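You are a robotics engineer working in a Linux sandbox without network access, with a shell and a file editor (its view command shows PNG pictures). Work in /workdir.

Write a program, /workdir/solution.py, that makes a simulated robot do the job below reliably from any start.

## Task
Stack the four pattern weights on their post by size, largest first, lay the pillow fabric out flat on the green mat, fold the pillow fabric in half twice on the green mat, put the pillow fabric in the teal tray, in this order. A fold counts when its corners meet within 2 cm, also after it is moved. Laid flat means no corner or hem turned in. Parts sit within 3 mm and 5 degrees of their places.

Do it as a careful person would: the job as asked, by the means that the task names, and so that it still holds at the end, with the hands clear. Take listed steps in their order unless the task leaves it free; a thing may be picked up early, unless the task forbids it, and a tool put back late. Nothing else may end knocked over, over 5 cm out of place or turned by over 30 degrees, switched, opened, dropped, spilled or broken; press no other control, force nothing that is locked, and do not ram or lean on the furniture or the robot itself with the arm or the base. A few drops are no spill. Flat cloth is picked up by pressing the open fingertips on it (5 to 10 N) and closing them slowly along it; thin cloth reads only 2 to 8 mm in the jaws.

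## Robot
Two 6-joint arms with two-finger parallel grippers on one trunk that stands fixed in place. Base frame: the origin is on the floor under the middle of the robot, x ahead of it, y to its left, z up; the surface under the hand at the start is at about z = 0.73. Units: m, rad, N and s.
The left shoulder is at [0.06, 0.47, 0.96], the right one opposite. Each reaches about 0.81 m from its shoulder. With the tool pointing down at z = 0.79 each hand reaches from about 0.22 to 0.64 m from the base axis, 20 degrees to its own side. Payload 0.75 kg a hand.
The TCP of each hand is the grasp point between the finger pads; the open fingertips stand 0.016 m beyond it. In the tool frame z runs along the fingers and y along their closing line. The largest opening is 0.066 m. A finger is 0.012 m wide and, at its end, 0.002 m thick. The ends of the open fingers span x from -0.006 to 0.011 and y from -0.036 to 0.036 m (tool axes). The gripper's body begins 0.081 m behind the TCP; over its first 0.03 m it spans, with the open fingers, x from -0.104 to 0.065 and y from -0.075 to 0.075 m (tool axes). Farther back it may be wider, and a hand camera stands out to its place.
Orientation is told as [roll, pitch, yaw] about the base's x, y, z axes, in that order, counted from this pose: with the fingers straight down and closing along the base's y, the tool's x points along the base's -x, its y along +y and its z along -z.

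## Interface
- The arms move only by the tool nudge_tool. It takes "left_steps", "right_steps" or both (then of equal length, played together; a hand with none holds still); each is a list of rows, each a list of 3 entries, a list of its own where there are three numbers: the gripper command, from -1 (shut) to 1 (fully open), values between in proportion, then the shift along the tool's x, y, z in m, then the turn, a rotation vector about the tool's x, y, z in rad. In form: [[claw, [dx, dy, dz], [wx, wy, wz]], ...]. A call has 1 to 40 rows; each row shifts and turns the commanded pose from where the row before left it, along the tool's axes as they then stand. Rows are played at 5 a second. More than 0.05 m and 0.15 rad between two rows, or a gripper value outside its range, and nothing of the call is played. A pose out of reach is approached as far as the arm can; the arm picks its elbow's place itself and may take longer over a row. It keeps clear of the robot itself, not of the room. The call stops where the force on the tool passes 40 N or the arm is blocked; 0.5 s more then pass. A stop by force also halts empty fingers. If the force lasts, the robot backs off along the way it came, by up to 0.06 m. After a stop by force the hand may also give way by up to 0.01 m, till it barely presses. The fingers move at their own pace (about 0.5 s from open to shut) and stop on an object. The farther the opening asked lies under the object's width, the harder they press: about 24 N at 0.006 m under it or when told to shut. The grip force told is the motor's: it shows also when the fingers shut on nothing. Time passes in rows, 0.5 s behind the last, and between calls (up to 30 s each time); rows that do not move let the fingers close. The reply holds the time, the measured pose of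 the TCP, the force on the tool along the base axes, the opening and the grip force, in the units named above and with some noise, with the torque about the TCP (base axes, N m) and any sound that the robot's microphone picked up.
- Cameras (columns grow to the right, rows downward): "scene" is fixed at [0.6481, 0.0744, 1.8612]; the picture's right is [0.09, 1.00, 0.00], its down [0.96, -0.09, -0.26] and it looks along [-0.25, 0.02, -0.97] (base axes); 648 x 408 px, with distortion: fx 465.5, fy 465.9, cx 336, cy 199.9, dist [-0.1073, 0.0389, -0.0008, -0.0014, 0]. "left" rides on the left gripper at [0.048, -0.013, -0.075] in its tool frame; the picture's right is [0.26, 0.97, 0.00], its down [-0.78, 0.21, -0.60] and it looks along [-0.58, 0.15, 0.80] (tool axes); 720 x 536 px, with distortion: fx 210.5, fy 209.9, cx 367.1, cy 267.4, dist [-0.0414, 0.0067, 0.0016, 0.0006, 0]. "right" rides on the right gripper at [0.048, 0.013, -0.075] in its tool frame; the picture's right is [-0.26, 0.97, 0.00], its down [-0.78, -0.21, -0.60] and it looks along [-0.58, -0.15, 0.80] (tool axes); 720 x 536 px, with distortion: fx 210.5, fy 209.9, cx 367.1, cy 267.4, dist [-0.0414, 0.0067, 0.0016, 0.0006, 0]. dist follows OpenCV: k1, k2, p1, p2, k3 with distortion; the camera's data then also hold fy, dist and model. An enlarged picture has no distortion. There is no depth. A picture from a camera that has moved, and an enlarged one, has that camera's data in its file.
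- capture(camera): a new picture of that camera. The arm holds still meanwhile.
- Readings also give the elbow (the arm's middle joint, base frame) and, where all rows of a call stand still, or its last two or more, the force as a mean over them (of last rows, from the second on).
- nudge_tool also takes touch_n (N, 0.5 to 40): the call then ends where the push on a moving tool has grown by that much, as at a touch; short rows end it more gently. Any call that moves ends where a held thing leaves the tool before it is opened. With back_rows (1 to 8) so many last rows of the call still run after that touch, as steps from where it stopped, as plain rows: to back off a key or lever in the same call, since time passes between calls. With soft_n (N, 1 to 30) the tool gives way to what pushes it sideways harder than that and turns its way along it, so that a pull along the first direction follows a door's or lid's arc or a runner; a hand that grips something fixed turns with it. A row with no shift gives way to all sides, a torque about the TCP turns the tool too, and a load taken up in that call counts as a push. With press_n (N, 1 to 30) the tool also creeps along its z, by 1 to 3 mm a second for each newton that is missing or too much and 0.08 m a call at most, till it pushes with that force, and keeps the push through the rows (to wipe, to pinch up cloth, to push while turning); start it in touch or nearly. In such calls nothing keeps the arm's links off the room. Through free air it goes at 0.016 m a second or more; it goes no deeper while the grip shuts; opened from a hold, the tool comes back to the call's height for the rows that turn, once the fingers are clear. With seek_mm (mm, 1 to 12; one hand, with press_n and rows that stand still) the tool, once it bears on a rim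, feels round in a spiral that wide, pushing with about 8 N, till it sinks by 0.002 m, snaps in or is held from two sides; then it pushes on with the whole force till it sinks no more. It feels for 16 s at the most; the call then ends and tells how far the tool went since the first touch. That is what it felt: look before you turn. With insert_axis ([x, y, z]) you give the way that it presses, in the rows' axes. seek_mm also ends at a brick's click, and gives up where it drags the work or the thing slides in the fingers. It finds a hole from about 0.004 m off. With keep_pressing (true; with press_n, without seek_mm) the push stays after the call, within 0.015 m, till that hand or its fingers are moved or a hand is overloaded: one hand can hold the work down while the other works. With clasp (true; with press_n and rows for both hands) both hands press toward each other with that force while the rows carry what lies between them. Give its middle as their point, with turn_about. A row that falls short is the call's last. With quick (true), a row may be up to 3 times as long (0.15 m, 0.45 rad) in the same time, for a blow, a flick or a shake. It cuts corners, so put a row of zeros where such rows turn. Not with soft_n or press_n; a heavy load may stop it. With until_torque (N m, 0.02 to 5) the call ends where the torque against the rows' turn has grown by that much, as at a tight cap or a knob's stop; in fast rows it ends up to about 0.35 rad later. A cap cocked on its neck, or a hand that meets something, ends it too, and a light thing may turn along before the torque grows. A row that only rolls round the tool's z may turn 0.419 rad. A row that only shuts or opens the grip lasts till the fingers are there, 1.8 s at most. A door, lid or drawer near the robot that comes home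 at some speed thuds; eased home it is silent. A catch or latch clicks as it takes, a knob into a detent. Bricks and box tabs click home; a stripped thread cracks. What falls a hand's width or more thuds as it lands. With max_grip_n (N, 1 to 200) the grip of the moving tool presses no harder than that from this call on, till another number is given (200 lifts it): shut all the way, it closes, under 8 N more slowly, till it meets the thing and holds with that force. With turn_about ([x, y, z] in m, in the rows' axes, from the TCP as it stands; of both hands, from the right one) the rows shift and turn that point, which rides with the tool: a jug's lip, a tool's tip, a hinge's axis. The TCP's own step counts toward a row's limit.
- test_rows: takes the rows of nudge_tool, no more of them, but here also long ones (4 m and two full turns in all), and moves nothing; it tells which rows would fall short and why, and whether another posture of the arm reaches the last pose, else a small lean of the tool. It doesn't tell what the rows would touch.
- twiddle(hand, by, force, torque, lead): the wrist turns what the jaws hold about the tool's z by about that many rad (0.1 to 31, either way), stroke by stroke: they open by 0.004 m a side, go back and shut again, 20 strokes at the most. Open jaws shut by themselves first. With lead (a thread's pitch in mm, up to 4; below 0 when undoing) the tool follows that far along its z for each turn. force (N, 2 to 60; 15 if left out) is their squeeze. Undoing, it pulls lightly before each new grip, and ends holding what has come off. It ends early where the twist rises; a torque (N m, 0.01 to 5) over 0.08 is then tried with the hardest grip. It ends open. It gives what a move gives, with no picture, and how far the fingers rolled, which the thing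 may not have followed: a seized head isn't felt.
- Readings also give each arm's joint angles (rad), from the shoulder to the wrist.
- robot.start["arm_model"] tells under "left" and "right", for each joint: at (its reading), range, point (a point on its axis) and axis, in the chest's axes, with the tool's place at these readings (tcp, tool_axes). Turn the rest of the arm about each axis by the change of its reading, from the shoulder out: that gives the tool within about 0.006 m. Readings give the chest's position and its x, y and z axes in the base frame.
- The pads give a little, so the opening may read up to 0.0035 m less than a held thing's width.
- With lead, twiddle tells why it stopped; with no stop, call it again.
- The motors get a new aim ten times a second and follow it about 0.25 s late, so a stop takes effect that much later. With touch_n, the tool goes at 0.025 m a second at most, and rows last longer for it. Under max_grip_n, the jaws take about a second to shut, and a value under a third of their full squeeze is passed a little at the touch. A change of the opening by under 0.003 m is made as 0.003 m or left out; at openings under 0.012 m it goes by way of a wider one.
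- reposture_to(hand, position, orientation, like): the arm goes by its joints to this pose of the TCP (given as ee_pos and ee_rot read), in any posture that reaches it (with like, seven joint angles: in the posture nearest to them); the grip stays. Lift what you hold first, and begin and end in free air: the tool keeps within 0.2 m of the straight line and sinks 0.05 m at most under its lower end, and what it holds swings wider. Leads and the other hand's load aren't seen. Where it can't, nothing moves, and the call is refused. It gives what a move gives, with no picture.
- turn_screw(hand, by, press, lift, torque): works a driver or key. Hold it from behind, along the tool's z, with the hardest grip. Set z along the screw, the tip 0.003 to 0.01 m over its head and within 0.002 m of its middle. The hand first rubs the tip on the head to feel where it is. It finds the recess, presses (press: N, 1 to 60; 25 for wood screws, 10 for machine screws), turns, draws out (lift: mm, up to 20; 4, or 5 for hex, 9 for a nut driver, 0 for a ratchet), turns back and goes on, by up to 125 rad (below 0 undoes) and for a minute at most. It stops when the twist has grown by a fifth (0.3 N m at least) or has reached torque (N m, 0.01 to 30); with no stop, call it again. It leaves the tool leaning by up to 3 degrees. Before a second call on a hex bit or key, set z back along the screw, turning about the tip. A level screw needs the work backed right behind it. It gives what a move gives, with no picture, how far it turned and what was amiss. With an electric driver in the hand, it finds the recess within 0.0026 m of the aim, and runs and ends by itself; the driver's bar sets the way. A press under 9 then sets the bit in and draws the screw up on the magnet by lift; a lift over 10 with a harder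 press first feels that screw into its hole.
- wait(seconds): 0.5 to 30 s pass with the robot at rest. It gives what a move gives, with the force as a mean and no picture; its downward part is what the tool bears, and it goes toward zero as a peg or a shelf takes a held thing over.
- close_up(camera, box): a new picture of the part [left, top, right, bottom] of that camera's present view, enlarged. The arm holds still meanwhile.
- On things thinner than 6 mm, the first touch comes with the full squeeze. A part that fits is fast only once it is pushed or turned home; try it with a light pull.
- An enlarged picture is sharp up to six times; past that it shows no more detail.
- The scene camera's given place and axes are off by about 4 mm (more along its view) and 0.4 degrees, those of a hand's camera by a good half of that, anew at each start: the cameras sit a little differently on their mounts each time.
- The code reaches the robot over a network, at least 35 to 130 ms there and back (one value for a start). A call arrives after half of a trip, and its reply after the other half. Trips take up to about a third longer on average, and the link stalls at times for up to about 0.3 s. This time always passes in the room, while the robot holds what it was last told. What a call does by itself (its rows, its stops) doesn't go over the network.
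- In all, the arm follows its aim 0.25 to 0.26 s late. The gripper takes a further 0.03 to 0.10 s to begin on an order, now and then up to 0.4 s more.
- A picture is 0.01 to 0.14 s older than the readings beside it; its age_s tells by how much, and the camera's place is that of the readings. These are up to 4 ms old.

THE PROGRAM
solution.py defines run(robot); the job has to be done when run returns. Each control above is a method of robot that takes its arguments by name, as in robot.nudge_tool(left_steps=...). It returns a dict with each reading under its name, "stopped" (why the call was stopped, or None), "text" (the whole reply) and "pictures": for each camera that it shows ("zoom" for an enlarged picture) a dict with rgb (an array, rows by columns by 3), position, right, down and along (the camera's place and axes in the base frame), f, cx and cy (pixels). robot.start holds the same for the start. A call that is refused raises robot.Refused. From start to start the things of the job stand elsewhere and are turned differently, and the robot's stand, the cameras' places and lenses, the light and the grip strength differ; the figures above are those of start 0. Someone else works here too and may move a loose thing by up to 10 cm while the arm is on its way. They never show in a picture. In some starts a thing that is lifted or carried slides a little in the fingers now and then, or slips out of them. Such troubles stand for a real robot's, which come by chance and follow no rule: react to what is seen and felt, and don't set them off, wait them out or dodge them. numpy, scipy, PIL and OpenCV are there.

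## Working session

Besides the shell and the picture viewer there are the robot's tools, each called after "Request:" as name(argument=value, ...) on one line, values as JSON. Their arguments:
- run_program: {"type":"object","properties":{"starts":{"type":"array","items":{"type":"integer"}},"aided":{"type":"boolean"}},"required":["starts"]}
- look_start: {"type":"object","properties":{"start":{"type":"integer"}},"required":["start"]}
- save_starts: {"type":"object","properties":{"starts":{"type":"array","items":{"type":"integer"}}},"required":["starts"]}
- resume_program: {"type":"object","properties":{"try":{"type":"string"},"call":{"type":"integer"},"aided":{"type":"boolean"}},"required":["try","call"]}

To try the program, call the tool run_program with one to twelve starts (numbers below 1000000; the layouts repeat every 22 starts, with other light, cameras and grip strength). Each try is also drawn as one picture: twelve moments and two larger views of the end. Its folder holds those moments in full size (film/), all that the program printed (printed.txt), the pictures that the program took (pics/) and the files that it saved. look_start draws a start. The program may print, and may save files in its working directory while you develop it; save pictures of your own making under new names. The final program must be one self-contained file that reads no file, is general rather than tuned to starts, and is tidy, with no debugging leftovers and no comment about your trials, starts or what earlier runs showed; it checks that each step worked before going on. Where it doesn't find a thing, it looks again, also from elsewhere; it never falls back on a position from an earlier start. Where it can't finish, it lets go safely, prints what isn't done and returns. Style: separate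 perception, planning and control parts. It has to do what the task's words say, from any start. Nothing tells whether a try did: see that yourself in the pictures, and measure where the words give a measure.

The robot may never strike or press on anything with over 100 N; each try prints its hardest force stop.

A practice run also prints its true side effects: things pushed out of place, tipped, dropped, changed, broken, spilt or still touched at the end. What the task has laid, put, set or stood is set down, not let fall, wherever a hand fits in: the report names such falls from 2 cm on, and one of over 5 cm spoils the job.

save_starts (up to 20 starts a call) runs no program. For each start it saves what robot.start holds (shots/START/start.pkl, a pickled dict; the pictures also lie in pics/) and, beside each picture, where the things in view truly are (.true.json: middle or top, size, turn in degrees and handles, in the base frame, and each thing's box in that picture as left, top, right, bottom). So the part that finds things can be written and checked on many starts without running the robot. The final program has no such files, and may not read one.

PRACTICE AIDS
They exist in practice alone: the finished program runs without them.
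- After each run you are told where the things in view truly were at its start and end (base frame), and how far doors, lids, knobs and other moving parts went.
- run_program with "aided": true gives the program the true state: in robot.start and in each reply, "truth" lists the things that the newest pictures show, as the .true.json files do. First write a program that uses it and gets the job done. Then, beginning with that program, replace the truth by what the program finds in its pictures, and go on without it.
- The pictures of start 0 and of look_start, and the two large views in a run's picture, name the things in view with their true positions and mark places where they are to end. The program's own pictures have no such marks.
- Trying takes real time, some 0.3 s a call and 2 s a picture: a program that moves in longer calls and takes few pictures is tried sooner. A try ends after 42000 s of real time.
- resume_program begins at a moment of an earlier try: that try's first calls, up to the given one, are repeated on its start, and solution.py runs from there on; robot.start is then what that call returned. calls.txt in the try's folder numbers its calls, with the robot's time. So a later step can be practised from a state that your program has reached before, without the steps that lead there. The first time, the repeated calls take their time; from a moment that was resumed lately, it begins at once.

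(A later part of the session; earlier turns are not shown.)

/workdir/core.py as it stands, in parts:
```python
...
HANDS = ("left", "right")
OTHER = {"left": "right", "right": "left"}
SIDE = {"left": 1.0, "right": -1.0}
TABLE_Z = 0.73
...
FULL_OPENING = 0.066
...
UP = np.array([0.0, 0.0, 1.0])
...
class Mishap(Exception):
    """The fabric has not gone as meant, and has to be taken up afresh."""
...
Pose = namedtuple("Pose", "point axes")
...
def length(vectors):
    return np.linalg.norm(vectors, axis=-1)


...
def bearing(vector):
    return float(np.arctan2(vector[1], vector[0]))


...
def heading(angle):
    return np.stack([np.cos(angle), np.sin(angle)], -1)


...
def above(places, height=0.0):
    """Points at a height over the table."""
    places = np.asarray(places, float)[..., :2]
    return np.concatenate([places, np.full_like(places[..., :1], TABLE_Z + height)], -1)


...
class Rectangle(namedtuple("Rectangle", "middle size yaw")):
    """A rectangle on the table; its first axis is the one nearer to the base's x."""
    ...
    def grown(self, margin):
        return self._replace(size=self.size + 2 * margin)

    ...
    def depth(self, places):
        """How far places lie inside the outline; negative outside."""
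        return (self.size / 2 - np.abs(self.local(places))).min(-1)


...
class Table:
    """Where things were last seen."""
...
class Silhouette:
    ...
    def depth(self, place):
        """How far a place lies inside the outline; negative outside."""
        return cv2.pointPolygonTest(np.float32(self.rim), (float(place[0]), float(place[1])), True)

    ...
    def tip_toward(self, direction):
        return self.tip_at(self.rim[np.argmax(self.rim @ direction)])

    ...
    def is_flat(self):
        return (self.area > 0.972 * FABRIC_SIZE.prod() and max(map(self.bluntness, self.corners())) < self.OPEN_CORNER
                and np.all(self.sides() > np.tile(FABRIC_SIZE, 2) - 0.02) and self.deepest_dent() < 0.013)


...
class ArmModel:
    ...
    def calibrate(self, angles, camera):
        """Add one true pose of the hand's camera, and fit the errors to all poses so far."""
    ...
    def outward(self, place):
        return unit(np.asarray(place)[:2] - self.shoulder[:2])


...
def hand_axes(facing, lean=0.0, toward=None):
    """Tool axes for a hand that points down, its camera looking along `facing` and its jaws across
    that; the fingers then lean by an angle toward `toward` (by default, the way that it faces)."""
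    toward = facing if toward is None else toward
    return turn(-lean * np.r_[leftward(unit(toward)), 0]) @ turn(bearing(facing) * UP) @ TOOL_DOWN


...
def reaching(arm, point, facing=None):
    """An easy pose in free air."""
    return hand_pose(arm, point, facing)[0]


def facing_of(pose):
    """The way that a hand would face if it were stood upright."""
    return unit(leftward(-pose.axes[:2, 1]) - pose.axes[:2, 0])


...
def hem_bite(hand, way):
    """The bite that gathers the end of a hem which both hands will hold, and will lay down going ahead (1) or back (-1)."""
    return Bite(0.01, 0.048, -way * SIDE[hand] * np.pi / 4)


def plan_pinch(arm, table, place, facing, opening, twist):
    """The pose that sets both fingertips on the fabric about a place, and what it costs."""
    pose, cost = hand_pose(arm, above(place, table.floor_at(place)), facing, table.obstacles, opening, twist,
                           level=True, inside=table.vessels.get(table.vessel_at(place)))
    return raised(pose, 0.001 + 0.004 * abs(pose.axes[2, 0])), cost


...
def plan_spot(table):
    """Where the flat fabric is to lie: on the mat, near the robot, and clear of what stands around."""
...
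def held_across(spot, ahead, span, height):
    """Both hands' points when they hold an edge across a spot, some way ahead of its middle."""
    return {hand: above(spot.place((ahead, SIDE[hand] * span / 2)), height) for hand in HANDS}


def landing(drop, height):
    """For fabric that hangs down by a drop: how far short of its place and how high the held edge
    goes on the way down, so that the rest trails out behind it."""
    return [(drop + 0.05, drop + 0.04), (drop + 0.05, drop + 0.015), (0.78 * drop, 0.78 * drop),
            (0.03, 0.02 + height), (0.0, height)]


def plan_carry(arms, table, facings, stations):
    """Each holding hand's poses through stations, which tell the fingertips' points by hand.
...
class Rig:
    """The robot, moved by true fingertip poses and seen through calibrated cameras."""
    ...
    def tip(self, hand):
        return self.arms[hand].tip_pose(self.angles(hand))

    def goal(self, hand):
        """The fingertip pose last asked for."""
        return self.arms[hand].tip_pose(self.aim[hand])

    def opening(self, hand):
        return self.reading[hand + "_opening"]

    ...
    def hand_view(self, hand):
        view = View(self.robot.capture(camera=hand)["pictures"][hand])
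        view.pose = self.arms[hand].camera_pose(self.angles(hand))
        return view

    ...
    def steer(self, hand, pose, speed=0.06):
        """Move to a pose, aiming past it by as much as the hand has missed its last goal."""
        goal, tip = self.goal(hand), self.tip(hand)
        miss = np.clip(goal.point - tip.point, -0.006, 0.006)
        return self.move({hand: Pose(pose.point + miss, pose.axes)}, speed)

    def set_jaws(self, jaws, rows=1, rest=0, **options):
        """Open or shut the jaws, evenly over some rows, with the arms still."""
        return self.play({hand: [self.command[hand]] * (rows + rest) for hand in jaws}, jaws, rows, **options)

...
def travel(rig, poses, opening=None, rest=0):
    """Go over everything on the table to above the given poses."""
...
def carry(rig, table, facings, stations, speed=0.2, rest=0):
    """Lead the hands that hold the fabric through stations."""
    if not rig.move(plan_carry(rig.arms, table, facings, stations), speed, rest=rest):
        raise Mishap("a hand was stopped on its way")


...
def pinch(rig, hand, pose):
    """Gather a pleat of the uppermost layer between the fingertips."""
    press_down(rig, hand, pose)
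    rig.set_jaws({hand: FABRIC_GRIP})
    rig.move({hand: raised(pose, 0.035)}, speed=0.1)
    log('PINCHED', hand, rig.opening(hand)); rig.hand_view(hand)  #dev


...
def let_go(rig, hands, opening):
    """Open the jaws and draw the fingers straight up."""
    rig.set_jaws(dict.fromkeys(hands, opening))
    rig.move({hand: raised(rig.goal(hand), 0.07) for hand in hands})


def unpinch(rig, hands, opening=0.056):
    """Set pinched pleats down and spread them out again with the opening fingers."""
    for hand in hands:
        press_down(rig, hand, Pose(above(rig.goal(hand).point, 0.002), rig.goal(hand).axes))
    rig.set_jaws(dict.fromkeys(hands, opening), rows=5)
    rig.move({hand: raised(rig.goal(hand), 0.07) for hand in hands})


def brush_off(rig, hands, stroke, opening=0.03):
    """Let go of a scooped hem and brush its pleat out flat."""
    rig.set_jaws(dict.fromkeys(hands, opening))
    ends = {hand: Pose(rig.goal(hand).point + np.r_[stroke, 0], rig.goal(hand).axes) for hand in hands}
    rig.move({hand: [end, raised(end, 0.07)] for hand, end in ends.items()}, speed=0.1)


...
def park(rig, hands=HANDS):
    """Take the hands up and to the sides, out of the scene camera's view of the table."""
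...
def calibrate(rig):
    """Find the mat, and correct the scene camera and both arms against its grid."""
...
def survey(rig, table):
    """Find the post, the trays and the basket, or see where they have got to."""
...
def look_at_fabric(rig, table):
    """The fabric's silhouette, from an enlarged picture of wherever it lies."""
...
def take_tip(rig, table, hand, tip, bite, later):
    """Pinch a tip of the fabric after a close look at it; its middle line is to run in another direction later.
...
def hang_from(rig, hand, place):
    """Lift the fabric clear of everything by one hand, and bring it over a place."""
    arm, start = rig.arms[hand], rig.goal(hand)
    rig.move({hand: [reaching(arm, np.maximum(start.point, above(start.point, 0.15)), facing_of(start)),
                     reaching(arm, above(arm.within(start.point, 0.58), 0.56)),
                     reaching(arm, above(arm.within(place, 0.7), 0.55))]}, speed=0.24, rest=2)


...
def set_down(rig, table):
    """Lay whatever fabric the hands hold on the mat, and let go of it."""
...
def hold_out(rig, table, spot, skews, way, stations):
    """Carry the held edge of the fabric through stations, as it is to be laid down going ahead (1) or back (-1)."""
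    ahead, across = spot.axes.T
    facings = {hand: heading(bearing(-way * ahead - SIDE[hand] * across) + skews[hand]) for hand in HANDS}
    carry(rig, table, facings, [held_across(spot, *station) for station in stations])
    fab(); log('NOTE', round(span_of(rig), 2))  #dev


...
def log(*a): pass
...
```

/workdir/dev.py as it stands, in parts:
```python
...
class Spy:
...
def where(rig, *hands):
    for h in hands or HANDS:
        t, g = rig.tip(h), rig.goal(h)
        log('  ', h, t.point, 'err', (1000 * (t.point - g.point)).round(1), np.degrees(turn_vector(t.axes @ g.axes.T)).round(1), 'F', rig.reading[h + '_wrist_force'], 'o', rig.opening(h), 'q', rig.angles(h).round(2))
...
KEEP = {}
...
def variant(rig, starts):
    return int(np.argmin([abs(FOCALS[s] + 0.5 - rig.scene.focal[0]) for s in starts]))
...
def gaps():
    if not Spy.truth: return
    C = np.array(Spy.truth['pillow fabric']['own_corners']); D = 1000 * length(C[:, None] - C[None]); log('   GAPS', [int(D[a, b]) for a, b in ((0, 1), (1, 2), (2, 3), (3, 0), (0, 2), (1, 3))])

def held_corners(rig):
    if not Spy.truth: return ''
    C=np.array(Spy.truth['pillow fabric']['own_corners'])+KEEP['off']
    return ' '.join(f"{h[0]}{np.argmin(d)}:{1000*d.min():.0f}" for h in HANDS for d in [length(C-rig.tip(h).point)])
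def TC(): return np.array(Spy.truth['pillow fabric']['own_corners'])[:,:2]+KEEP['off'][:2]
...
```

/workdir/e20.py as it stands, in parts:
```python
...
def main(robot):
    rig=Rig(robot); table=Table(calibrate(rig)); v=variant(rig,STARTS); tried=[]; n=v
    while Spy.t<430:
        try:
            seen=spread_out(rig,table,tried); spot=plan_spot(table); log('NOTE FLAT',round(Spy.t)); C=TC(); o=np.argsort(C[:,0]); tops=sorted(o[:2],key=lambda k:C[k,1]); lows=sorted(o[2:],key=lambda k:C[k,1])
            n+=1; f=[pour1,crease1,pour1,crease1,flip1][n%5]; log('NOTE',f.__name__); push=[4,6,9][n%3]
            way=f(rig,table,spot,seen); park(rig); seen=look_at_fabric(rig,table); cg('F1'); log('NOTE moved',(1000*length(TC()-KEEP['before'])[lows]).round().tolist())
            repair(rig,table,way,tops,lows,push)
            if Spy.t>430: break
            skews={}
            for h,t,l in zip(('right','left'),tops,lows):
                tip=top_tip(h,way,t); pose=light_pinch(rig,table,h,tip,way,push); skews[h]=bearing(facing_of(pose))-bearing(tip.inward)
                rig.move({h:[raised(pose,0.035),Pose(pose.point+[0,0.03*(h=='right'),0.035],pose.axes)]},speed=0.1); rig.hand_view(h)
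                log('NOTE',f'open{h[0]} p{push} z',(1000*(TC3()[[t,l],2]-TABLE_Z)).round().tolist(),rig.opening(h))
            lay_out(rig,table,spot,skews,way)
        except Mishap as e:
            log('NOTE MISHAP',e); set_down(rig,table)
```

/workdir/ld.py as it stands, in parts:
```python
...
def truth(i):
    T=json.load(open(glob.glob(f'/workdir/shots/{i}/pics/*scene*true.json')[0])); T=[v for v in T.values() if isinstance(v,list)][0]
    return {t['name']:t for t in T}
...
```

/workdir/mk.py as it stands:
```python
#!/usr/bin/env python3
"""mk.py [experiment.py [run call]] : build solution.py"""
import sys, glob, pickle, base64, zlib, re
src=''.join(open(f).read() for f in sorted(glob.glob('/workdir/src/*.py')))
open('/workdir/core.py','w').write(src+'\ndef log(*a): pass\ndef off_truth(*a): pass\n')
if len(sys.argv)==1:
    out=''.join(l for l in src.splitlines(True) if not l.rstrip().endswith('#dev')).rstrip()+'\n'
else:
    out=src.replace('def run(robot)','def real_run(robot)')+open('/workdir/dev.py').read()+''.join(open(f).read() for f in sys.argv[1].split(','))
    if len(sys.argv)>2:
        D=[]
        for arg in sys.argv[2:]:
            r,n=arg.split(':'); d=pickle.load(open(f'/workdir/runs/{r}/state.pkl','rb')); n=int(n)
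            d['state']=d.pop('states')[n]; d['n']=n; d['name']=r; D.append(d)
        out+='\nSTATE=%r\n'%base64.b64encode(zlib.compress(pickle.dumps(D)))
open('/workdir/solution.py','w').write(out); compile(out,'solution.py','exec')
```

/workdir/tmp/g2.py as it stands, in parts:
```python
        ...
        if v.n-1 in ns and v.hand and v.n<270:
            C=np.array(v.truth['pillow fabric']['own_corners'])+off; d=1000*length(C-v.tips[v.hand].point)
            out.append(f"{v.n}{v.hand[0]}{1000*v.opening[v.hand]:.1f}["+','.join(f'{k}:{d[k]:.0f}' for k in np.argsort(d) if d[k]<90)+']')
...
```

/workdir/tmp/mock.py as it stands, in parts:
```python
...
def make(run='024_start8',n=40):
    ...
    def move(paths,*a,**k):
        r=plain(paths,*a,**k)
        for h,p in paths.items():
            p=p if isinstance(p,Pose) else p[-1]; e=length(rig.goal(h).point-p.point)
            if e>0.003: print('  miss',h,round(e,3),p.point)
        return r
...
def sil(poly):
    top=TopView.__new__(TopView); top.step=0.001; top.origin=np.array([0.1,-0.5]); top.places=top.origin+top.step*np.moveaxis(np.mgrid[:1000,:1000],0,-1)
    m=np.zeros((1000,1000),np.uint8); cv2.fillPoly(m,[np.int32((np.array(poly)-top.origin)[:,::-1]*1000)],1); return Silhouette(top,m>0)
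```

View /workdir/tmp/a.png

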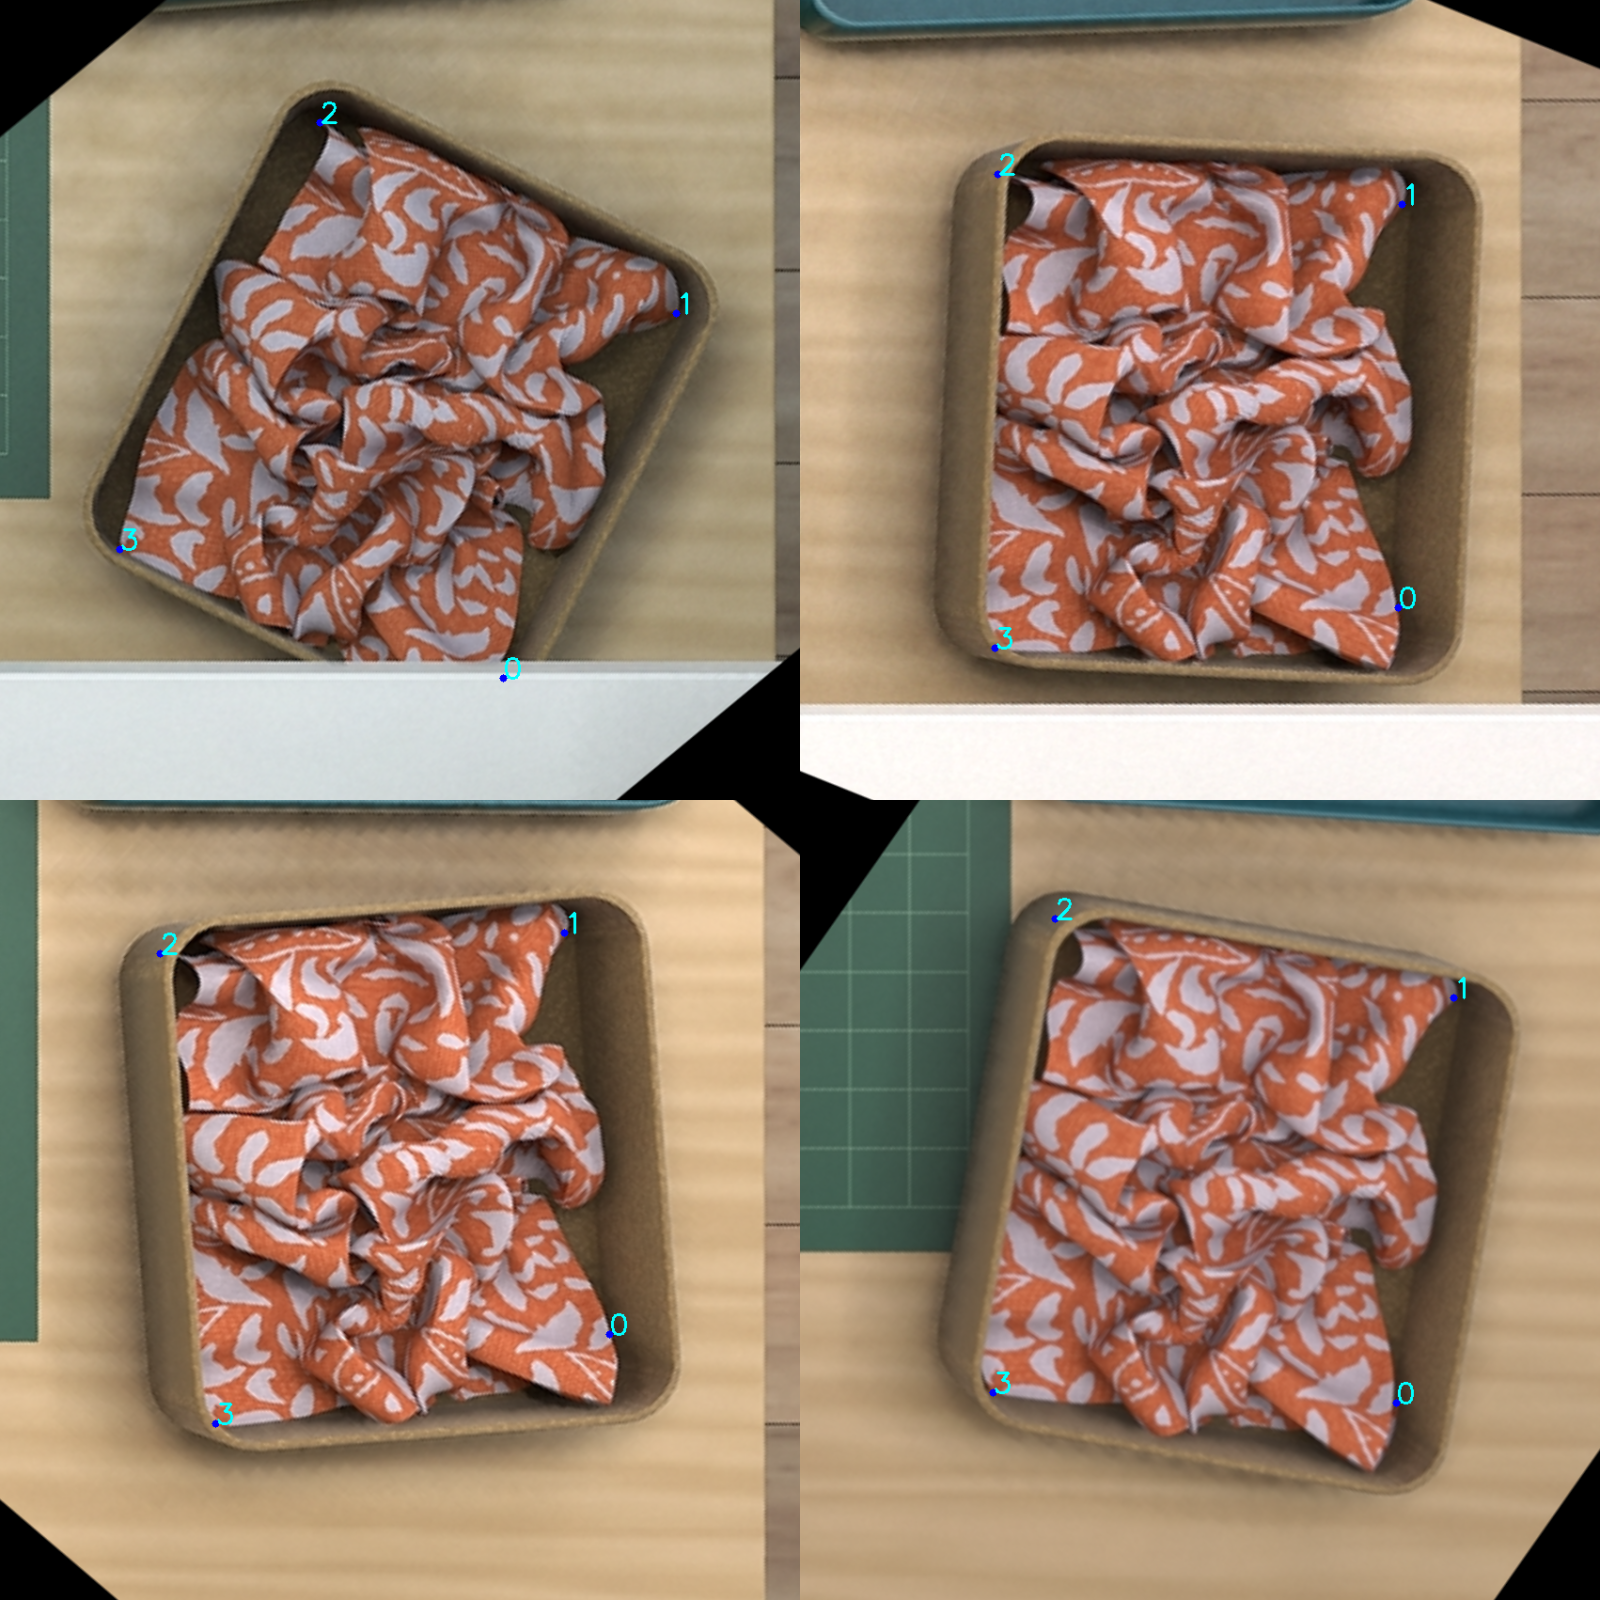

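```bash
cd /workdir && cp -r src tmp/src_025 && cat > e21.py <<'E'
STARTS=[0,1,2,3,4,5,8,7,10,13,16,18]
def TC3(): return np.array(Spy.truth['pillow fabric']['own_corners'])+KEEP['off']
def rel(rig,h,tag): log('NOTE',tag,str((1000*(TC3()-rig.tip(h).point)).round().astype(int).tolist()).replace(' ',''))
def side_pose(arm,point,back,aside=0.0,lean=1.4):
    out=heading(bearing(arm.outward(point))+aside); r=length(point[:2]-arm.shoulder[:2])-back
    return Pose(np.r_[arm.shoulder[:2]+r*out,point[2]],hand_axes(out,lean))
def air_grab(rig,holder,ask):
    h=OTHER[holder]; arm=rig.arms[h]; top=rig.goal(holder).point
    rig.move({h:side_pose(arm,above(top,0.3),0.2)},rest=2); rig.hand_view(h); rel(rig,holder,'hang')
    T=min(TC3(),key=lambda c:c[2]); dz=np.clip(TABLE_Z+0.15-T[2],-0.2,0.08)
    rig.move({holder:reaching(rig.arms[holder],top+dz*UP),h:side_pose(arm,T+dz*UP,0.13,0.14)},rest=3); rig.hand_view(h); T=min(TC3(),key=lambda c:c[2])
    rig.move({h:side_pose(arm,T,0.13,-0.14)},rest=1); rig.hand_view(h); T=min(TC3(),key=lambda c:c[2])
    G=T+0.022*UP
    rig.move({h:[side_pose(arm,G,0.08),side_pose(arm,G,0.03)]},jaws={h:FULL_OPENING}); rig.hand_view(h)
    rig.steer(h,side_pose(arm,G,-0.012)); rig.hand_view(h); where(rig,h)
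    rig.set_jaws({h:ask},rows=3); rig.hand_view(h); log('PINCHED',h,rig.opening(h))
    return length(rig.tip(h).point-rig.tip(holder).point)
def chain(rig,table,v,n):
    ahead,across=np.eye(2); spot=plan_spot(table); seen=look_at_fabric(rig,table); ax=seen.box.axes
    side=[1,1,-1][v%3] if n==0 else 1; shift=[0.0,-0.02,0.02,0.0][v%4]
    line=seen.middle+shift*ax[:,0]+side*np.arange(0,0.3,0.002)[:,None]*ax[:,1]; edge=[p for p in line if seen.depth(p)>0][-1]
    place=edge-side*(0.028 if side>0 else 0.04)*ax[:,1]
    pose,cost=plan_pinch(rig.arms['left'],table,place,None,0.04,1.0); log('NOTE',side,shift,round(cost,1))
    travel(rig,{'left':pose},0.04); pinch(rig,'left',pose)
    hang_from(rig,'left',np.array([0.43,0.03]))
    ask=[0.0,0.0008,0.0014][v//4]; chord=air_grab(rig,'left',ask); log('NOTE ask',ask,'chord',round(chord,3))
    span=min(chord-0.012,0.42); lane=Rectangle(np.array([0.3,spot.middle[1]/2]),None,0.0); F={'left':facing_of(rig.goal('left')),'right':across}
    mid=lambda a,z:{h:above([0.42,lane.middle[1]],z)+SIDE[h]*(span-0.01)/2*np.array([0,np.sin(a),np.cos(a)]) for h in HANDS}
    P=plan_carry(rig.arms,table,F,[mid(0.8,0.36),mid(1.57,0.41)]); P['right'][0]=side_pose(rig.arms['right'],P['right'][0].point,0,0,0.5)
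    rig.move(P,0.15)
    carry(rig,table,F,[held_across(lane,0.0,span,0.4)],0.15,rest=3); rig.hand_view('right'); rig.hand_view('left'); rel(rig,'right','wide')
    carry(rig,table,F,[held_across(lane,a,span,z) for a,z in ((0,0.37),(0.31,0.1))],0.15)
    carry(rig,table,F,[{'left':above(rig.goal('left').point,0.04)}]); let_go(rig,['left'],0.04); park(rig,['left'])
    seen=look_at_fabric(rig,table); corner=seen.tip_toward(-ahead); d=length(above(corner.place)-rig.goal('right').point)
    log('NOTE',held_corners(rig),round(d,3),'true',round(1000*length(TC()-corner.place).min()),round(np.degrees(corner.angle)))
    if abs(d-0.40)>0.06: raise Mishap('not long')
    skews={'right':0.0,'left':take_tip(rig,table,'left',corner,hem_bite('left',-1),ahead-across)}; S=0.37
    carry(rig,table,{h:facing_of(rig.goal(h)) for h in HANDS},[{h:above(rig.goal(h).point,0.14) for h in HANDS}],0.15)
    hold_out(rig,table,spot,skews,-1,[(0.0,S-0.005,0.37)]); rig.hand_view('right'); rig.hand_view('left'); rel(rig,'right','long')
    hold_out(rig,table,spot,skews,-1,[(short-0.14,S,z) for short,z in landing(0.3,0.008)]); rig.hand_view('right')
    unpinch(rig,['left']); brush_off(rig,['right'],-0.02*(ahead+across),0.05); rig.hand_view('right')
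def main(robot):
    rig=Rig(robot); table=Table(calibrate(rig)); v=variant(rig,STARTS)
    for n in range(2):
        park(rig); survey(rig,table)
        try: chain(rig,table,v,n)
        except Mishap as e:
            log('NOTE MISHAP',e); set_down(rig,table); continue
        park(rig); seen=look_at_fabric(rig,table); gaps(); log('NOTE',seen.is_flat(),round(Spy.t)); break
E
./mk.py e21.py; cat > tmp/m1.py <<'E'
exec(open('/workdir/tmp/mock.py').read())
rig,table,V=make(); spot=plan_spot(table); b=table.vessels['basket'].outline
seq=[sil(b.grown(-0.02).corners)]
def look(rig,table):
    if seq: return seq.pop(0)
    p=rig.goal('right').point[:2]; return sil([p,p+[0,0.34],p+[-0.31,0.24]])
S.look_at_fabric=look
S.TC3=lambda: rig.goal('left').point-np.array([[0.01,0.02,0.35]]*4)
pf=rig.follow
def follow(tracks,*a,**k):
    if 'right' in tracks: print(len(tracks['right']),tracks['right'][-1].round(2),np.abs(np.diff(tracks['right'],axis=0)).max(0).round(2) if len(tracks['right'])>1 else '')
    return pf(tracks,*a,**k)
rig.follow=follow
park(rig); chain(rig,table,0,0); print(rig.rows/5)
E
python3 tmp/m1.py
```

```text
2 [ 1.21 -0.28  2.02  0.01  1.43  0.  ] [0. 0. 0. 0. 0. 0.]
14 [ 0.94 -0.27  2.55  0.03 -0.51 -0.02] [0.03 0.09 0.05 0.17 0.22 0.17]
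8 [ 1.07  0.42  2.46  0.02 -1.12 -0.01] [0.03 0.14 0.05 0.01 0.14 0.  ]
5 [ 0.79  0.42  2.47  0.02 -1.12 -0.01] [0.07 0.   0.01 0.   0.01 0.  ]
5 [ 0.93  0.49  2.09  0.02 -0.82 -0.01] [0.05 0.04 0.1  0.01 0.06 0.  ]
4 [ 0.93  0.57  1.92  0.02 -0.72 -0.01] [0.   0.02 0.05 0.   0.02 0.  ]
16 [ 0.51  0.27  0.95  0.41  1.75 -0.97] [0.04 0.1  0.13 0.09 0.2  0.18]
8 [ 0.72 -0.13  1.48  0.29  1.55 -0.83] [0.06 0.08 0.11 0.03 0.04 0.05]
16 [ 0.44  0.98  0.72  0.14  1.29 -1.16] [0.03 0.1  0.13 0.01 0.04 0.05]
4 [ 0.44  0.87  0.79  0.15  1.26 -1.17] [0.   0.03 0.02 0.   0.01 0.  ]
9 [ 0.36  0.3   1.04  0.4   1.7  -0.36] [0.01 0.08 0.06 0.03 0.06 0.1 ]
23 [ 0.73  0.45  2.1   0.01  0.61 -0.06] [0.06 0.08 0.14 0.08 0.1  0.08]
6 [ 0.73  0.2   2.19  0.01  0.78 -0.06] [0.   0.05 0.06 0.   0.06 0.  ]
44.2
```

Request:
run_program(starts=[0,1,2,3,4,5,8,7,10,13,16,18], aided=true)

```text
start 0: the program ran to its end; ended at 117 s after 99 calls; force stops 0; side effects: none; picture: runs/026_start0/film.png
truly, at the start (base frame, m): weight post middle [0.554, -0.252, 0.772], turned 93.0 degrees; large pattern weight middle [0.424, -0.294, 0.744], turned -69.0 degrees; medium pattern weight middle [0.313, -0.263, 0.744], turned -69.0 degrees; small pattern weight middle [0.332, -0.328, 0.744], turned -79.0 degrees; tiny pattern weight middle [0.396, -0.222, 0.744], turned -69.0 degrees; pillow fabric middle [0.685, 0.479, 0.753], its own corners [[0.739, 0.59, 0.745], [0.573, 0.54, 0.739], [0.615, 0.371, 0.739], [0.809, 0.431, 0.747]], 27% lying open; green mat top [0.475, 0.075, 0.73], turned 90.0 degrees; fabric tray top [0.39, 0.48, 0.734], turned -93.0 degrees; pattern weight tray middle [0.369, -0.283, 0.736], turned -69.0 degrees; teal tray middle [0.39, 0.48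, 0.75], turned -93.0 degrees
truly, at the end (base frame, m): weight post middle [0.554, -0.252, 0.772], turned 93.0 degrees; large pattern weight middle [0.424, -0.294, 0.744], turned -69.0 degrees; medium pattern weight middle [0.313, -0.263, 0.744], turned -69.0 degrees; small pattern weight middle [0.332, -0.328, 0.744], turned -79.0 degrees; tiny pattern weight middle [0.396, -0.222, 0.744], turned -69.0 degrees; pillow fabric middle [0.458, 0.062, 0.732], its own corners [[0.591, -0.176, 0.731], [0.624, 0.262, 0.731], [0.316, 0.278, 0.731], [0.316, -0.131, 0.731]], 96% lying open; green mat top [0.475, 0.075, 0.73], turned 90.0 degrees; fabric tray top [0.39, 0.48, 0.734], turned -93.0 degrees; pattern weight tray middle [0.369, -0.283, 0.736], turned -69.0 degrees; teal tray middle [0.39, 0.48, 0.75], turned -93.0 degrees

start 1: the program ran to its end; ended at 150 s after 109 calls; force stops 0; side effects: none; picture: runs/026_start1/film.png
truly, at the start (base frame, m): weight post middle [0.565, -0.33, 0.772], turned -36.0 degrees; large pattern weight middle [0.407, -0.416, 0.744], turned -94.0 degrees; medium pattern weight middle [0.318, -0.342, 0.744], turned -94.0 degrees; small pattern weight middle [0.332, -0.428, 0.744], turned -92.0 degrees; tiny pattern weight middle [0.412, -0.339, 0.744], turned -94.0 degrees; pillow fabric middle [0.647, 0.384, 0.753], its own corners [[0.761, 0.43, 0.745], [0.605, 0.505, 0.739], [0.523, 0.352, 0.739], [0.706, 0.266, 0.747]], 28% lying open; green mat top [0.475, -0.025, 0.73], turned 90.0 degrees; fabric tray top [0.37, 0.328, 0.734], turned -85.0 degrees; pattern weight tray middle [0.362, -0.383, 0.736], turned -94.0 degrees; teal tray middle [0.37, 0.328, 0.75], turned -85.0 degrees
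truly, at the end (base frame, m): weight post middle [0.565, -0.33, 0.772], turned -36.0 degrees; large pattern weight middle [0.407, -0.416, 0.744], turned -94.0 degrees; medium pattern weight middle [0.318, -0.342, 0.744], turned -94.0 degrees; small pattern weight middle [0.332, -0.428, 0.744], turned -92.0 degrees; tiny pattern weight middle [0.412, -0.339, 0.744], turned -94.0 degrees; pillow fabric middle [0.452, 0.146, 0.744], its own corners [[0.342, 0.165, 0.731], [0.621, 0.176, 0.731], [0.547, 0.232, 0.733], [0.291, 0.191, 0.74]], 30% lying open; green mat top [0.475, -0.025, 0.73], turned 90.0 degrees; fabric tray top [0.37, 0.328, 0.734], turned -85.0 degrees; pattern weight tray middle [0.362, -0.383, 0.736], turned -94.0 degrees; teal tray middle [0.37, 0.328, 0.75], turned -85.0 degrees

start 2: the program ran to its end; ended at 166 s after 116 calls; force stops 0; side effects: none; picture: runs/026_start2/film.png
truly, at the start (base frame, m): weight post middle [0.533, -0.404, 0.772], turned 109.0 degrees; large pattern weight middle [0.398, -0.451, 0.744], turned -98.0 degrees; medium pattern weight middle [0.315, -0.371, 0.744], turned -98.0 degrees; small pattern weight middle [0.305, -0.449, 0.744], turned -98.0 degrees; tiny pattern weight middle [0.409, -0.375, 0.744], turned -98.0 degrees; pillow fabric middle [0.696, 0.342, 0.753], its own corners [[0.748, 0.454, 0.745], [0.583, 0.402, 0.739], [0.628, 0.234, 0.739], [0.82, 0.296, 0.747]], 27% lying open; green mat top [0.475, -0.025, 0.73], turned 90.0 degrees; fabric tray top [0.383, 0.321, 0.734], turned -81.0 degrees; pattern weight tray middle [0.356, -0.415, 0.736], turned -98.0 degrees; teal tray middle [0.383, 0.321, 0.75], turned -81.0 degrees
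truly, at the end (base frame, m): weight post middle [0.533, -0.404, 0.772], turned 109.0 degrees; large pattern weight middle [0.398, -0.451, 0.744], turned -98.0 degrees; medium pattern weight middle [0.315, -0.371, 0.744], turned -98.0 degrees; small pattern weight middle [0.305, -0.449, 0.744], turned -98.0 degrees; tiny pattern weight middle [0.409, -0.375, 0.744], turned -98.0 degrees; pillow fabric middle [0.432, 0.031, 0.741], its own corners [[0.418, 0.049, 0.731], [0.417, -0.199, 0.731], [0.433, -0.045, 0.731], [0.449, 0.203, 0.735]], 53% lying open; green mat top [0.475, -0.025, 0.73], turned 90.0 degrees; fabric tray top [0.383, 0.321, 0.734], turned -81.0 degrees; pattern weight tray middle [0.356, -0.415, 0.736], turned -98.0 degrees; teal tray middle [0.383, 0.321, 0.75], turned -81.0 degrees

start 3: the program ran to its end; ended at 155 s after 113 calls; force stops 0; side effects: none; picture: runs/026_start3/film.png
truly, at the start (base frame, m): weight post middle [0.569, -0.28, 0.772], turned -178.0 degrees; large pattern weight middle [0.437, -0.342, 0.744], turned -105.0 degrees; medium pattern weight middle [0.365, -0.253, 0.744], turned -105.0 degrees; small pattern weight middle [0.331, -0.317, 0.744], turned -63.0 degrees; tiny pattern weight middle [0.457, -0.268, 0.744], turned -105.0 degrees; pillow fabric middle [0.679, 0.483, 0.753], its own corners [[0.743, 0.588, 0.745], [0.573, 0.554, 0.739], [0.599, 0.382, 0.739], [0.798, 0.424, 0.747]], 28% lying open; green mat top [0.475, 0.075, 0.73], turned 90.0 degrees; fabric tray top [0.384, 0.413, 0.734], turned -91.0 degrees; teal tray middle [0.384, 0.413, 0.75], turned -91.0 degrees; pattern weight tray middle [0.399, -0.301, 0.736], turned -105.0 degrees; remnant basket middle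 [0.681, 0.48, 0.76], turned -80.0 degrees
truly, at the end (base frame, m): weight post middle [0.569, -0.28, 0.772], turned -178.0 degrees; large pattern weight middle [0.437, -0.342, 0.744], turned -105.0 degrees; medium pattern weight middle [0.365, -0.253, 0.744], turned -105.0 degrees; small pattern weight middle [0.331, -0.317, 0.744], turned -63.0 degrees; tiny pattern weight middle [0.457, -0.268, 0.744], turned -105.0 degrees; pillow fabric middle [0.414, 0.036, 0.741], its own corners [[0.386, -0.071, 0.731], [0.42, 0.207, 0.732], [0.429, 0.052, 0.731], [0.436, -0.21, 0.731]], 46% lying open; green mat top [0.475, 0.075, 0.73], turned 90.0 degrees; fabric tray top [0.384, 0.413, 0.734], turned -91.0 degrees; pattern weight tray middle [0.399, -0.301, 0.736], turned -105.0 degrees; teal tray middle [0.384, 0.413, 0.75], turned -91.0 degrees

start 4: the program ran to its end; ended at 125 s after 96 calls; force stops 0; side effects: none; picture: runs/026_start4/film.png
truly, at the start (base frame, m): weight post middle [0.562, -0.352, 0.772], turned 2.0 degrees; large pattern weight middle [0.422, -0.427, 0.744], turned 68.0 degrees; medium pattern weight middle [0.327, -0.363, 0.744], turned -77.0 degrees; small pattern weight middle [0.344, -0.439, 0.744], turned -77.0 degrees; tiny pattern weight middle [0.415, -0.334, 0.744], turned -77.0 degrees; pillow fabric middle [0.63, 0.399, 0.753], its own corners [[0.716, 0.488, 0.745], [0.543, 0.493, 0.739], [0.53, 0.319, 0.739], [0.733, 0.315, 0.747]], 27% lying open; green mat top [0.475, -0.025, 0.73], turned 90.0 degrees; fabric tray top [0.368, 0.356, 0.734], turned -88.0 degrees; teal tray middle [0.368, 0.356, 0.75], turned -88.0 degrees; pattern weight tray middle [0.38, -0.39, 0.736], turned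 -77.0 degrees
truly, at the end (base frame, m): weight post middle [0.562, -0.352, 0.772], turned 2.0 degrees; large pattern weight middle [0.422, -0.427, 0.744], turned 68.0 degrees; medium pattern weight middle [0.327, -0.363, 0.744], turned -77.0 degrees; small pattern weight middle [0.344, -0.439, 0.744], turned -77.0 degrees; tiny pattern weight middle [0.415, -0.334, 0.744], turned -77.0 degrees; pillow fabric middle [0.438, -0.039, 0.732], its own corners [[0.542, -0.249, 0.732], [0.58, 0.179, 0.735], [0.27, 0.159, 0.732], [0.303, -0.261, 0.731]], 95% lying open; green mat top [0.475, -0.025, 0.73], turned 90.0 degrees; fabric tray top [0.368, 0.356, 0.734], turned -88.0 degrees; teal tray middle [0.368, 0.356, 0.75], turned -88.0 degrees; pattern weight tray middle [0.38, -0.39, 0.736], turned -77.0 degrees

start 5: the program ran to its end; ended at 154 s after 117 calls; force stops 0; side effects: none; picture: runs/026_start5/film.png
truly, at the start (base frame, m): weight post middle [0.574, -0.277, 0.772], turned -60.0 degrees; large pattern weight middle [0.427, -0.377, 0.744], turned -82.0 degrees; medium pattern weight middle [0.344, -0.328, 0.744], turned -149.0 degrees; small pattern weight middle [0.337, -0.4, 0.744], turned -82.0 degrees; tiny pattern weight middle [0.419, -0.289, 0.744], turned 31.0 degrees; pillow fabric middle [0.681, 0.433, 0.753], its own corners [[0.752, 0.534, 0.745], [0.58, 0.512, 0.739], [0.595, 0.338, 0.739], [0.795, 0.366, 0.747]], 27% lying open; green mat top [0.475, 0.025, 0.73], turned 90.0 degrees; fabric tray top [0.385, 0.411, 0.734], turned -86.0 degrees; pattern weight tray middle [0.377, -0.354, 0.736], turned -82.0 degrees
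truly, at the end (base frame, m): weight post middle [0.648, -0.328, 0.772], turned -56.0 degrees; large pattern weight middle [0.427, -0.377, 0.744], turned -82.0 degrees; medium pattern weight middle [0.344, -0.328, 0.744], turned -149.0 degrees; small pattern weight middle [0.337, -0.4, 0.744], turned -82.0 degrees; tiny pattern weight middle [0.419, -0.289, 0.744], turned 31.0 degrees; pillow fabric middle [0.439, 0.019, 0.745], its own corners [[0.411, -0.213, 0.731], [0.412, 0.149, 0.747], [0.49, 0.128, 0.731], [0.392, -0.032, 0.731]], 26% lying open; green mat top [0.475, 0.025, 0.73], turned 90.0 degrees; fabric tray top [0.385, 0.411, 0.734], turned -86.0 degrees; pattern weight tray middle [0.377, -0.354, 0.736], turned -82.0 degrees; teal tray middle [0.385, 0.411, 0.75], turned -86.0 degrees

start 8: the program ran to its end; ended at 165 s after 120 calls; force stops 2, the hardest at 40 N; side effects: none; picture: runs/026_start8/film.png
truly, at the start (base frame, m): weight post middle [0.56, -0.364, 0.772], turned -36.0 degrees; large pattern weight middle [0.422, -0.431, 0.744], turned -90.0 degrees; medium pattern weight middle [0.329, -0.364, 0.744], turned -90.0 degrees; small pattern weight middle [0.329, -0.442, 0.744], turned -90.0 degrees; tiny pattern weight middle [0.407, -0.353, 0.744], turned -172.0 degrees; pillow fabric middle [0.647, 0.311, 0.753], its own corners [[0.718, 0.412, 0.745], [0.546, 0.39, 0.739], [0.56, 0.217, 0.739], [0.761, 0.244, 0.747]], 28% lying open; green mat top [0.475, -0.025, 0.73], turned 90.0 degrees; fabric tray top [0.398, 0.363, 0.734], turned -87.0 degrees; pattern weight tray middle [0.375, -0.401, 0.736], turned -90.0 degrees
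truly, at the end (base frame, m): weight post middle [0.56, -0.364, 0.772], turned -36.0 degrees; large pattern weight middle [0.422, -0.431, 0.744], turned -90.0 degrees; medium pattern weight middle [0.329, -0.364, 0.744], turned -90.0 degrees; small pattern weight middle [0.329, -0.442, 0.744], turned -90.0 degrees; tiny pattern weight middle [0.407, -0.353, 0.744], turned -172.0 degrees; pillow fabric middle [0.562, -0.271, 0.753], its own corners [[0.701, -0.173, 0.731], [0.493, -0.239, 0.734], [0.594, -0.261, 0.731], [0.574, -0.162, 0.731]], 21% lying open; green mat top [0.475, -0.025, 0.73], turned 90.0 degrees; fabric tray top [0.398, 0.363, 0.734], turned -87.0 degrees; pattern weight tray middle [0.375, -0.401, 0.736], turned -90.0 degrees; teal tray middle [0.398, 0.363, 0.75], turned -87.0 degrees

start 7: the program ran to its end; ended at 166 s after 120 calls; force stops 0; side effects: none; picture: runs/026_start7/film.png
truly, at the start (base frame, m): weight post middle [0.573, -0.366, 0.772], turned 131.0 degrees; large pattern weight middle [0.403, -0.447, 0.744], turned -94.0 degrees; medium pattern weight middle [0.324, -0.37, 0.744], turned 111.0 degrees; small pattern weight middle [0.325, -0.443, 0.744], turned 1.0 degrees; tiny pattern weight middle [0.408, -0.371, 0.744], turned -94.0 degrees; pillow fabric middle [0.65, 0.318, 0.753], its own corners [[0.746, 0.395, 0.745], [0.574, 0.422, 0.739], [0.54, 0.251, 0.739], [0.741, 0.222, 0.747]], 27% lying open; green mat top [0.475, -0.025, 0.73], turned 90.0 degrees; fabric tray top [0.394, 0.366, 0.734], turned -94.0 degrees; pattern weight tray middle [0.358, -0.414, 0.736], turned -94.0 degrees; teal tray middle [0.394, 0.366, 0.75], turned -94.0 degrees; remnant basket middle [0.65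, 0.315, 0.76], turned -100.0 degrees
truly, at the end (base frame, m): weight post middle [0.573, -0.366, 0.772], turned 131.0 degrees; large pattern weight middle [0.403, -0.447, 0.744], turned -94.0 degrees; medium pattern weight middle [0.324, -0.37, 0.744], turned 111.0 degrees; small pattern weight middle [0.325, -0.443, 0.744], turned 1.0 degrees; tiny pattern weight middle [0.408, -0.371, 0.744], turned -94.0 degrees; pillow fabric middle [0.409, -0.033, 0.747], its own corners [[0.505, -0.066, 0.731], [0.324, 0.085, 0.749], [0.439, 0.066, 0.738], [0.455, -0.218, 0.731]], 26% lying open; green mat top [0.475, -0.025, 0.73], turned 90.0 degrees; fabric tray top [0.394, 0.366, 0.734], turned -94.0 degrees; pattern weight tray middle [0.358, -0.414, 0.736], turned -94.0 degrees; teal tray middle [0.394, 0.366, 0.75], turned -94.0 degrees

start 10: the program ran to its end; ended at 116 s after 96 calls; force stops 0; side effects: none; picture: runs/026_start10/film.png
truly, at the start (base frame, m): weight post middle [0.583, -0.274, 0.772], turned 79.0 degrees; large pattern weight middle [0.467, -0.388, 0.744], turned -84.0 degrees; medium pattern weight middle [0.367, -0.329, 0.744], turned -84.0 degrees; small pattern weight middle [0.375, -0.407, 0.744], turned -84.0 degrees; tiny pattern weight middle [0.477, -0.314, 0.744], turned 145.0 degrees; pillow fabric middle [0.664, 0.413, 0.753], its own corners [[0.736, 0.513, 0.745], [0.564, 0.493, 0.739], [0.577, 0.319, 0.739], [0.778, 0.345, 0.747]], 27% lying open; green mat top [0.525, 0.025, 0.73], turned 90.0 degrees; fabric tray top [0.407, 0.382, 0.734], turned -88.0 degrees; teal tray middle [0.407, 0.382, 0.75], turned -88.0 degrees; pattern weight tray middle [0.417, -0.363, 0.736], turned -84.0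 degrees
truly, at the end (base frame, m): weight post middle [0.583, -0.274, 0.772], turned 79.0 degrees; large pattern weight middle [0.467, -0.388, 0.744], turned -84.0 degrees; medium pattern weight middle [0.367, -0.329, 0.744], turned -84.0 degrees; small pattern weight middle [0.375, -0.407, 0.744], turned -84.0 degrees; tiny pattern weight middle [0.477, -0.314, 0.744], turned 145.0 degrees; pillow fabric middle [0.521, 0.005, 0.731], its own corners [[0.356, 0.21, 0.731], [0.37, -0.205, 0.731], [0.677, -0.212, 0.731], [0.652, 0.215, 0.742]], 98% lying open; green mat top [0.525, 0.025, 0.73], turned 90.0 degrees; fabric tray top [0.407, 0.382, 0.734], turned -88.0 degrees; pattern weight tray middle [0.417, -0.363, 0.736], turned -84.0 degrees; teal tray middle [0.407, 0.382, 0.75], turned -88.0 degrees

start 13: the program ran to its end; ended at 129 s after 115 calls; force stops 0; side effects: none; picture: runs/026_start13/film.png
truly, at the start (base frame, m): weight post middle [0.573, -0.384, 0.772], turned 38.0 degrees; large pattern weight middle [0.407, -0.437, 0.744], turned -86.0 degrees; medium pattern weight middle [0.309, -0.376, 0.744], turned -86.0 degrees; small pattern weight middle [0.315, -0.454, 0.744], turned -86.0 degrees; tiny pattern weight middle [0.401, -0.36, 0.744], turned -86.0 degrees; pillow fabric middle [0.607, 0.377, 0.753], its own corners [[0.681, 0.475, 0.745], [0.509, 0.459, 0.739], [0.518, 0.285, 0.739], [0.719, 0.306, 0.747]], 27% lying open; green mat top [0.475, -0.025, 0.73], turned 90.0 degrees; fabric tray top [0.357, 0.369, 0.734], turned -91.0 degrees; teal tray middle [0.357, 0.369, 0.75], turned -91.0 degrees; pattern weight tray middle [0.358, -0.41, 0.736], turned -86.0 degrees
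truly, at the end (base frame, m): weight post middle [0.573, -0.384, 0.772], turned 38.0 degrees; large pattern weight middle [0.407, -0.437, 0.744], turned -86.0 degrees; medium pattern weight middle [0.309, -0.376, 0.744], turned -86.0 degrees; small pattern weight middle [0.315, -0.454, 0.744], turned -86.0 degrees; tiny pattern weight middle [0.401, -0.36, 0.744], turned -86.0 degrees; pillow fabric middle [0.473, 0.07, 0.752], its own corners [[0.459, -0.017, 0.732], [0.411, 0.051, 0.758], [0.425, -0.023, 0.748], [0.522, 0.042, 0.73]], 17% lying open; green mat top [0.475, -0.025, 0.73], turned 90.0 degrees; fabric tray top [0.357, 0.369, 0.734], turned -91.0 degrees

start 16: the program ran to its end; ended at 175 s after 131 calls; force stops 0; side effects: none; picture: runs/026_start16/film.png
truly, at the start (base frame, m): weight post middle [0.544, -0.306, 0.772], turned 114.0 degrees; large pattern weight middle [0.413, -0.442, 0.744], turned -95.0 degrees; medium pattern weight middle [0.327, -0.365, 0.744], turned -95.0 degrees; small pattern weight middle [0.32, -0.443, 0.744], turned -95.0 degrees; tiny pattern weight middle [0.398, -0.353, 0.744], turned 51.0 degrees; pillow fabric middle [0.684, 0.364, 0.753], its own corners [[0.747, 0.47, 0.745], [0.577, 0.434, 0.739], [0.606, 0.262, 0.739], [0.804, 0.306, 0.747]], 27% lying open; green mat top [0.475, -0.025, 0.73], turned 90.0 degrees; fabric tray top [0.37, 0.356, 0.734], turned -90.0 degrees; teal tray middle [0.37, 0.356, 0.75], turned -90.0 degrees; pattern weight tray middle [0.369, -0.407, 0.736], turned -95.0 degrees
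truly, at the end (base frame, m): weight post middle [0.544, -0.306, 0.772], turned 114.0 degrees; large pattern weight middle [0.413, -0.442, 0.744], turned -95.0 degrees; medium pattern weight middle [0.327, -0.365, 0.744], turned -95.0 degrees; small pattern weight middle [0.32, -0.443, 0.744], turned -95.0 degrees; tiny pattern weight middle [0.398, -0.353, 0.744], turned 51.0 degrees; pillow fabric middle [0.422, 0.04, 0.744], its own corners [[0.448, 0.215, 0.731], [0.425, 0.047, 0.743], [0.398, -0.201, 0.738], [0.378, 0.052, 0.73]], 31% lying open; green mat top [0.475, -0.025, 0.73], turned 90.0 degrees; fabric tray top [0.37, 0.356, 0.734], turned -90.0 degrees; pattern weight tray middle [0.369, -0.407, 0.736], turned -95.0 degrees; teal tray middle [0.37, 0.356, 0.75], turned -90.0 degrees

start 18: the program ran to its end; ended at 122 s after 96 calls; force stops 0; side effects: none; picture: runs/026_start18/film.png
truly, at the start (base frame, m): weight post middle [0.583, -0.378, 0.772], turned -35.0 degrees; large pattern weight middle [0.452, -0.415, 0.744], turned -93.0 degrees; medium pattern weight middle [0.366, -0.35, 0.744], turned 42.0 degrees; small pattern weight middle [0.359, -0.421, 0.744], turned -93.0 degrees; tiny pattern weight middle [0.456, -0.338, 0.744], turned -93.0 degrees; pillow fabric middle [0.634, 0.409, 0.753], its own corners [[0.729, 0.487, 0.745], [0.557, 0.511, 0.739], [0.525, 0.34, 0.739], [0.726, 0.314, 0.747]], 27% lying open; green mat top [0.475, -0.025, 0.73], turned 90.0 degrees; fabric tray top [0.378, 0.379, 0.734], turned -94.0 degrees; pattern weight tray middle [0.407, -0.383, 0.736], turned -93.0 degrees
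truly, at the end (base frame, m): weight post middle [0.582, -0.464, 0.772], turned -34.0 degrees; large pattern weight middle [0.452, -0.415, 0.744], turned -93.0 degrees; medium pattern weight middle [0.366, -0.35, 0.744], turned 42.0 degrees; small pattern weight middle [0.359, -0.421, 0.744], turned -93.0 degrees; tiny pattern weight middle [0.456, -0.338, 0.744], turned -93.0 degrees; pillow fabric middle [0.46, -0.029, 0.732], its own corners [[0.307, -0.254, 0.739], [0.301, 0.169, 0.731], [0.61, 0.193, 0.731], [0.595, -0.246, 0.731]], 95% lying open; green mat top [0.475, -0.025, 0.73], turned 90.0 degrees; fabric tray top [0.378, 0.379, 0.734], turned -94.0 degrees; teal tray middle [0.378, 0.379, 0.75], turned -94.0 degrees; pattern weight tray middle [0.407, -0.383, 0.736], turned -93.0 degrees
```

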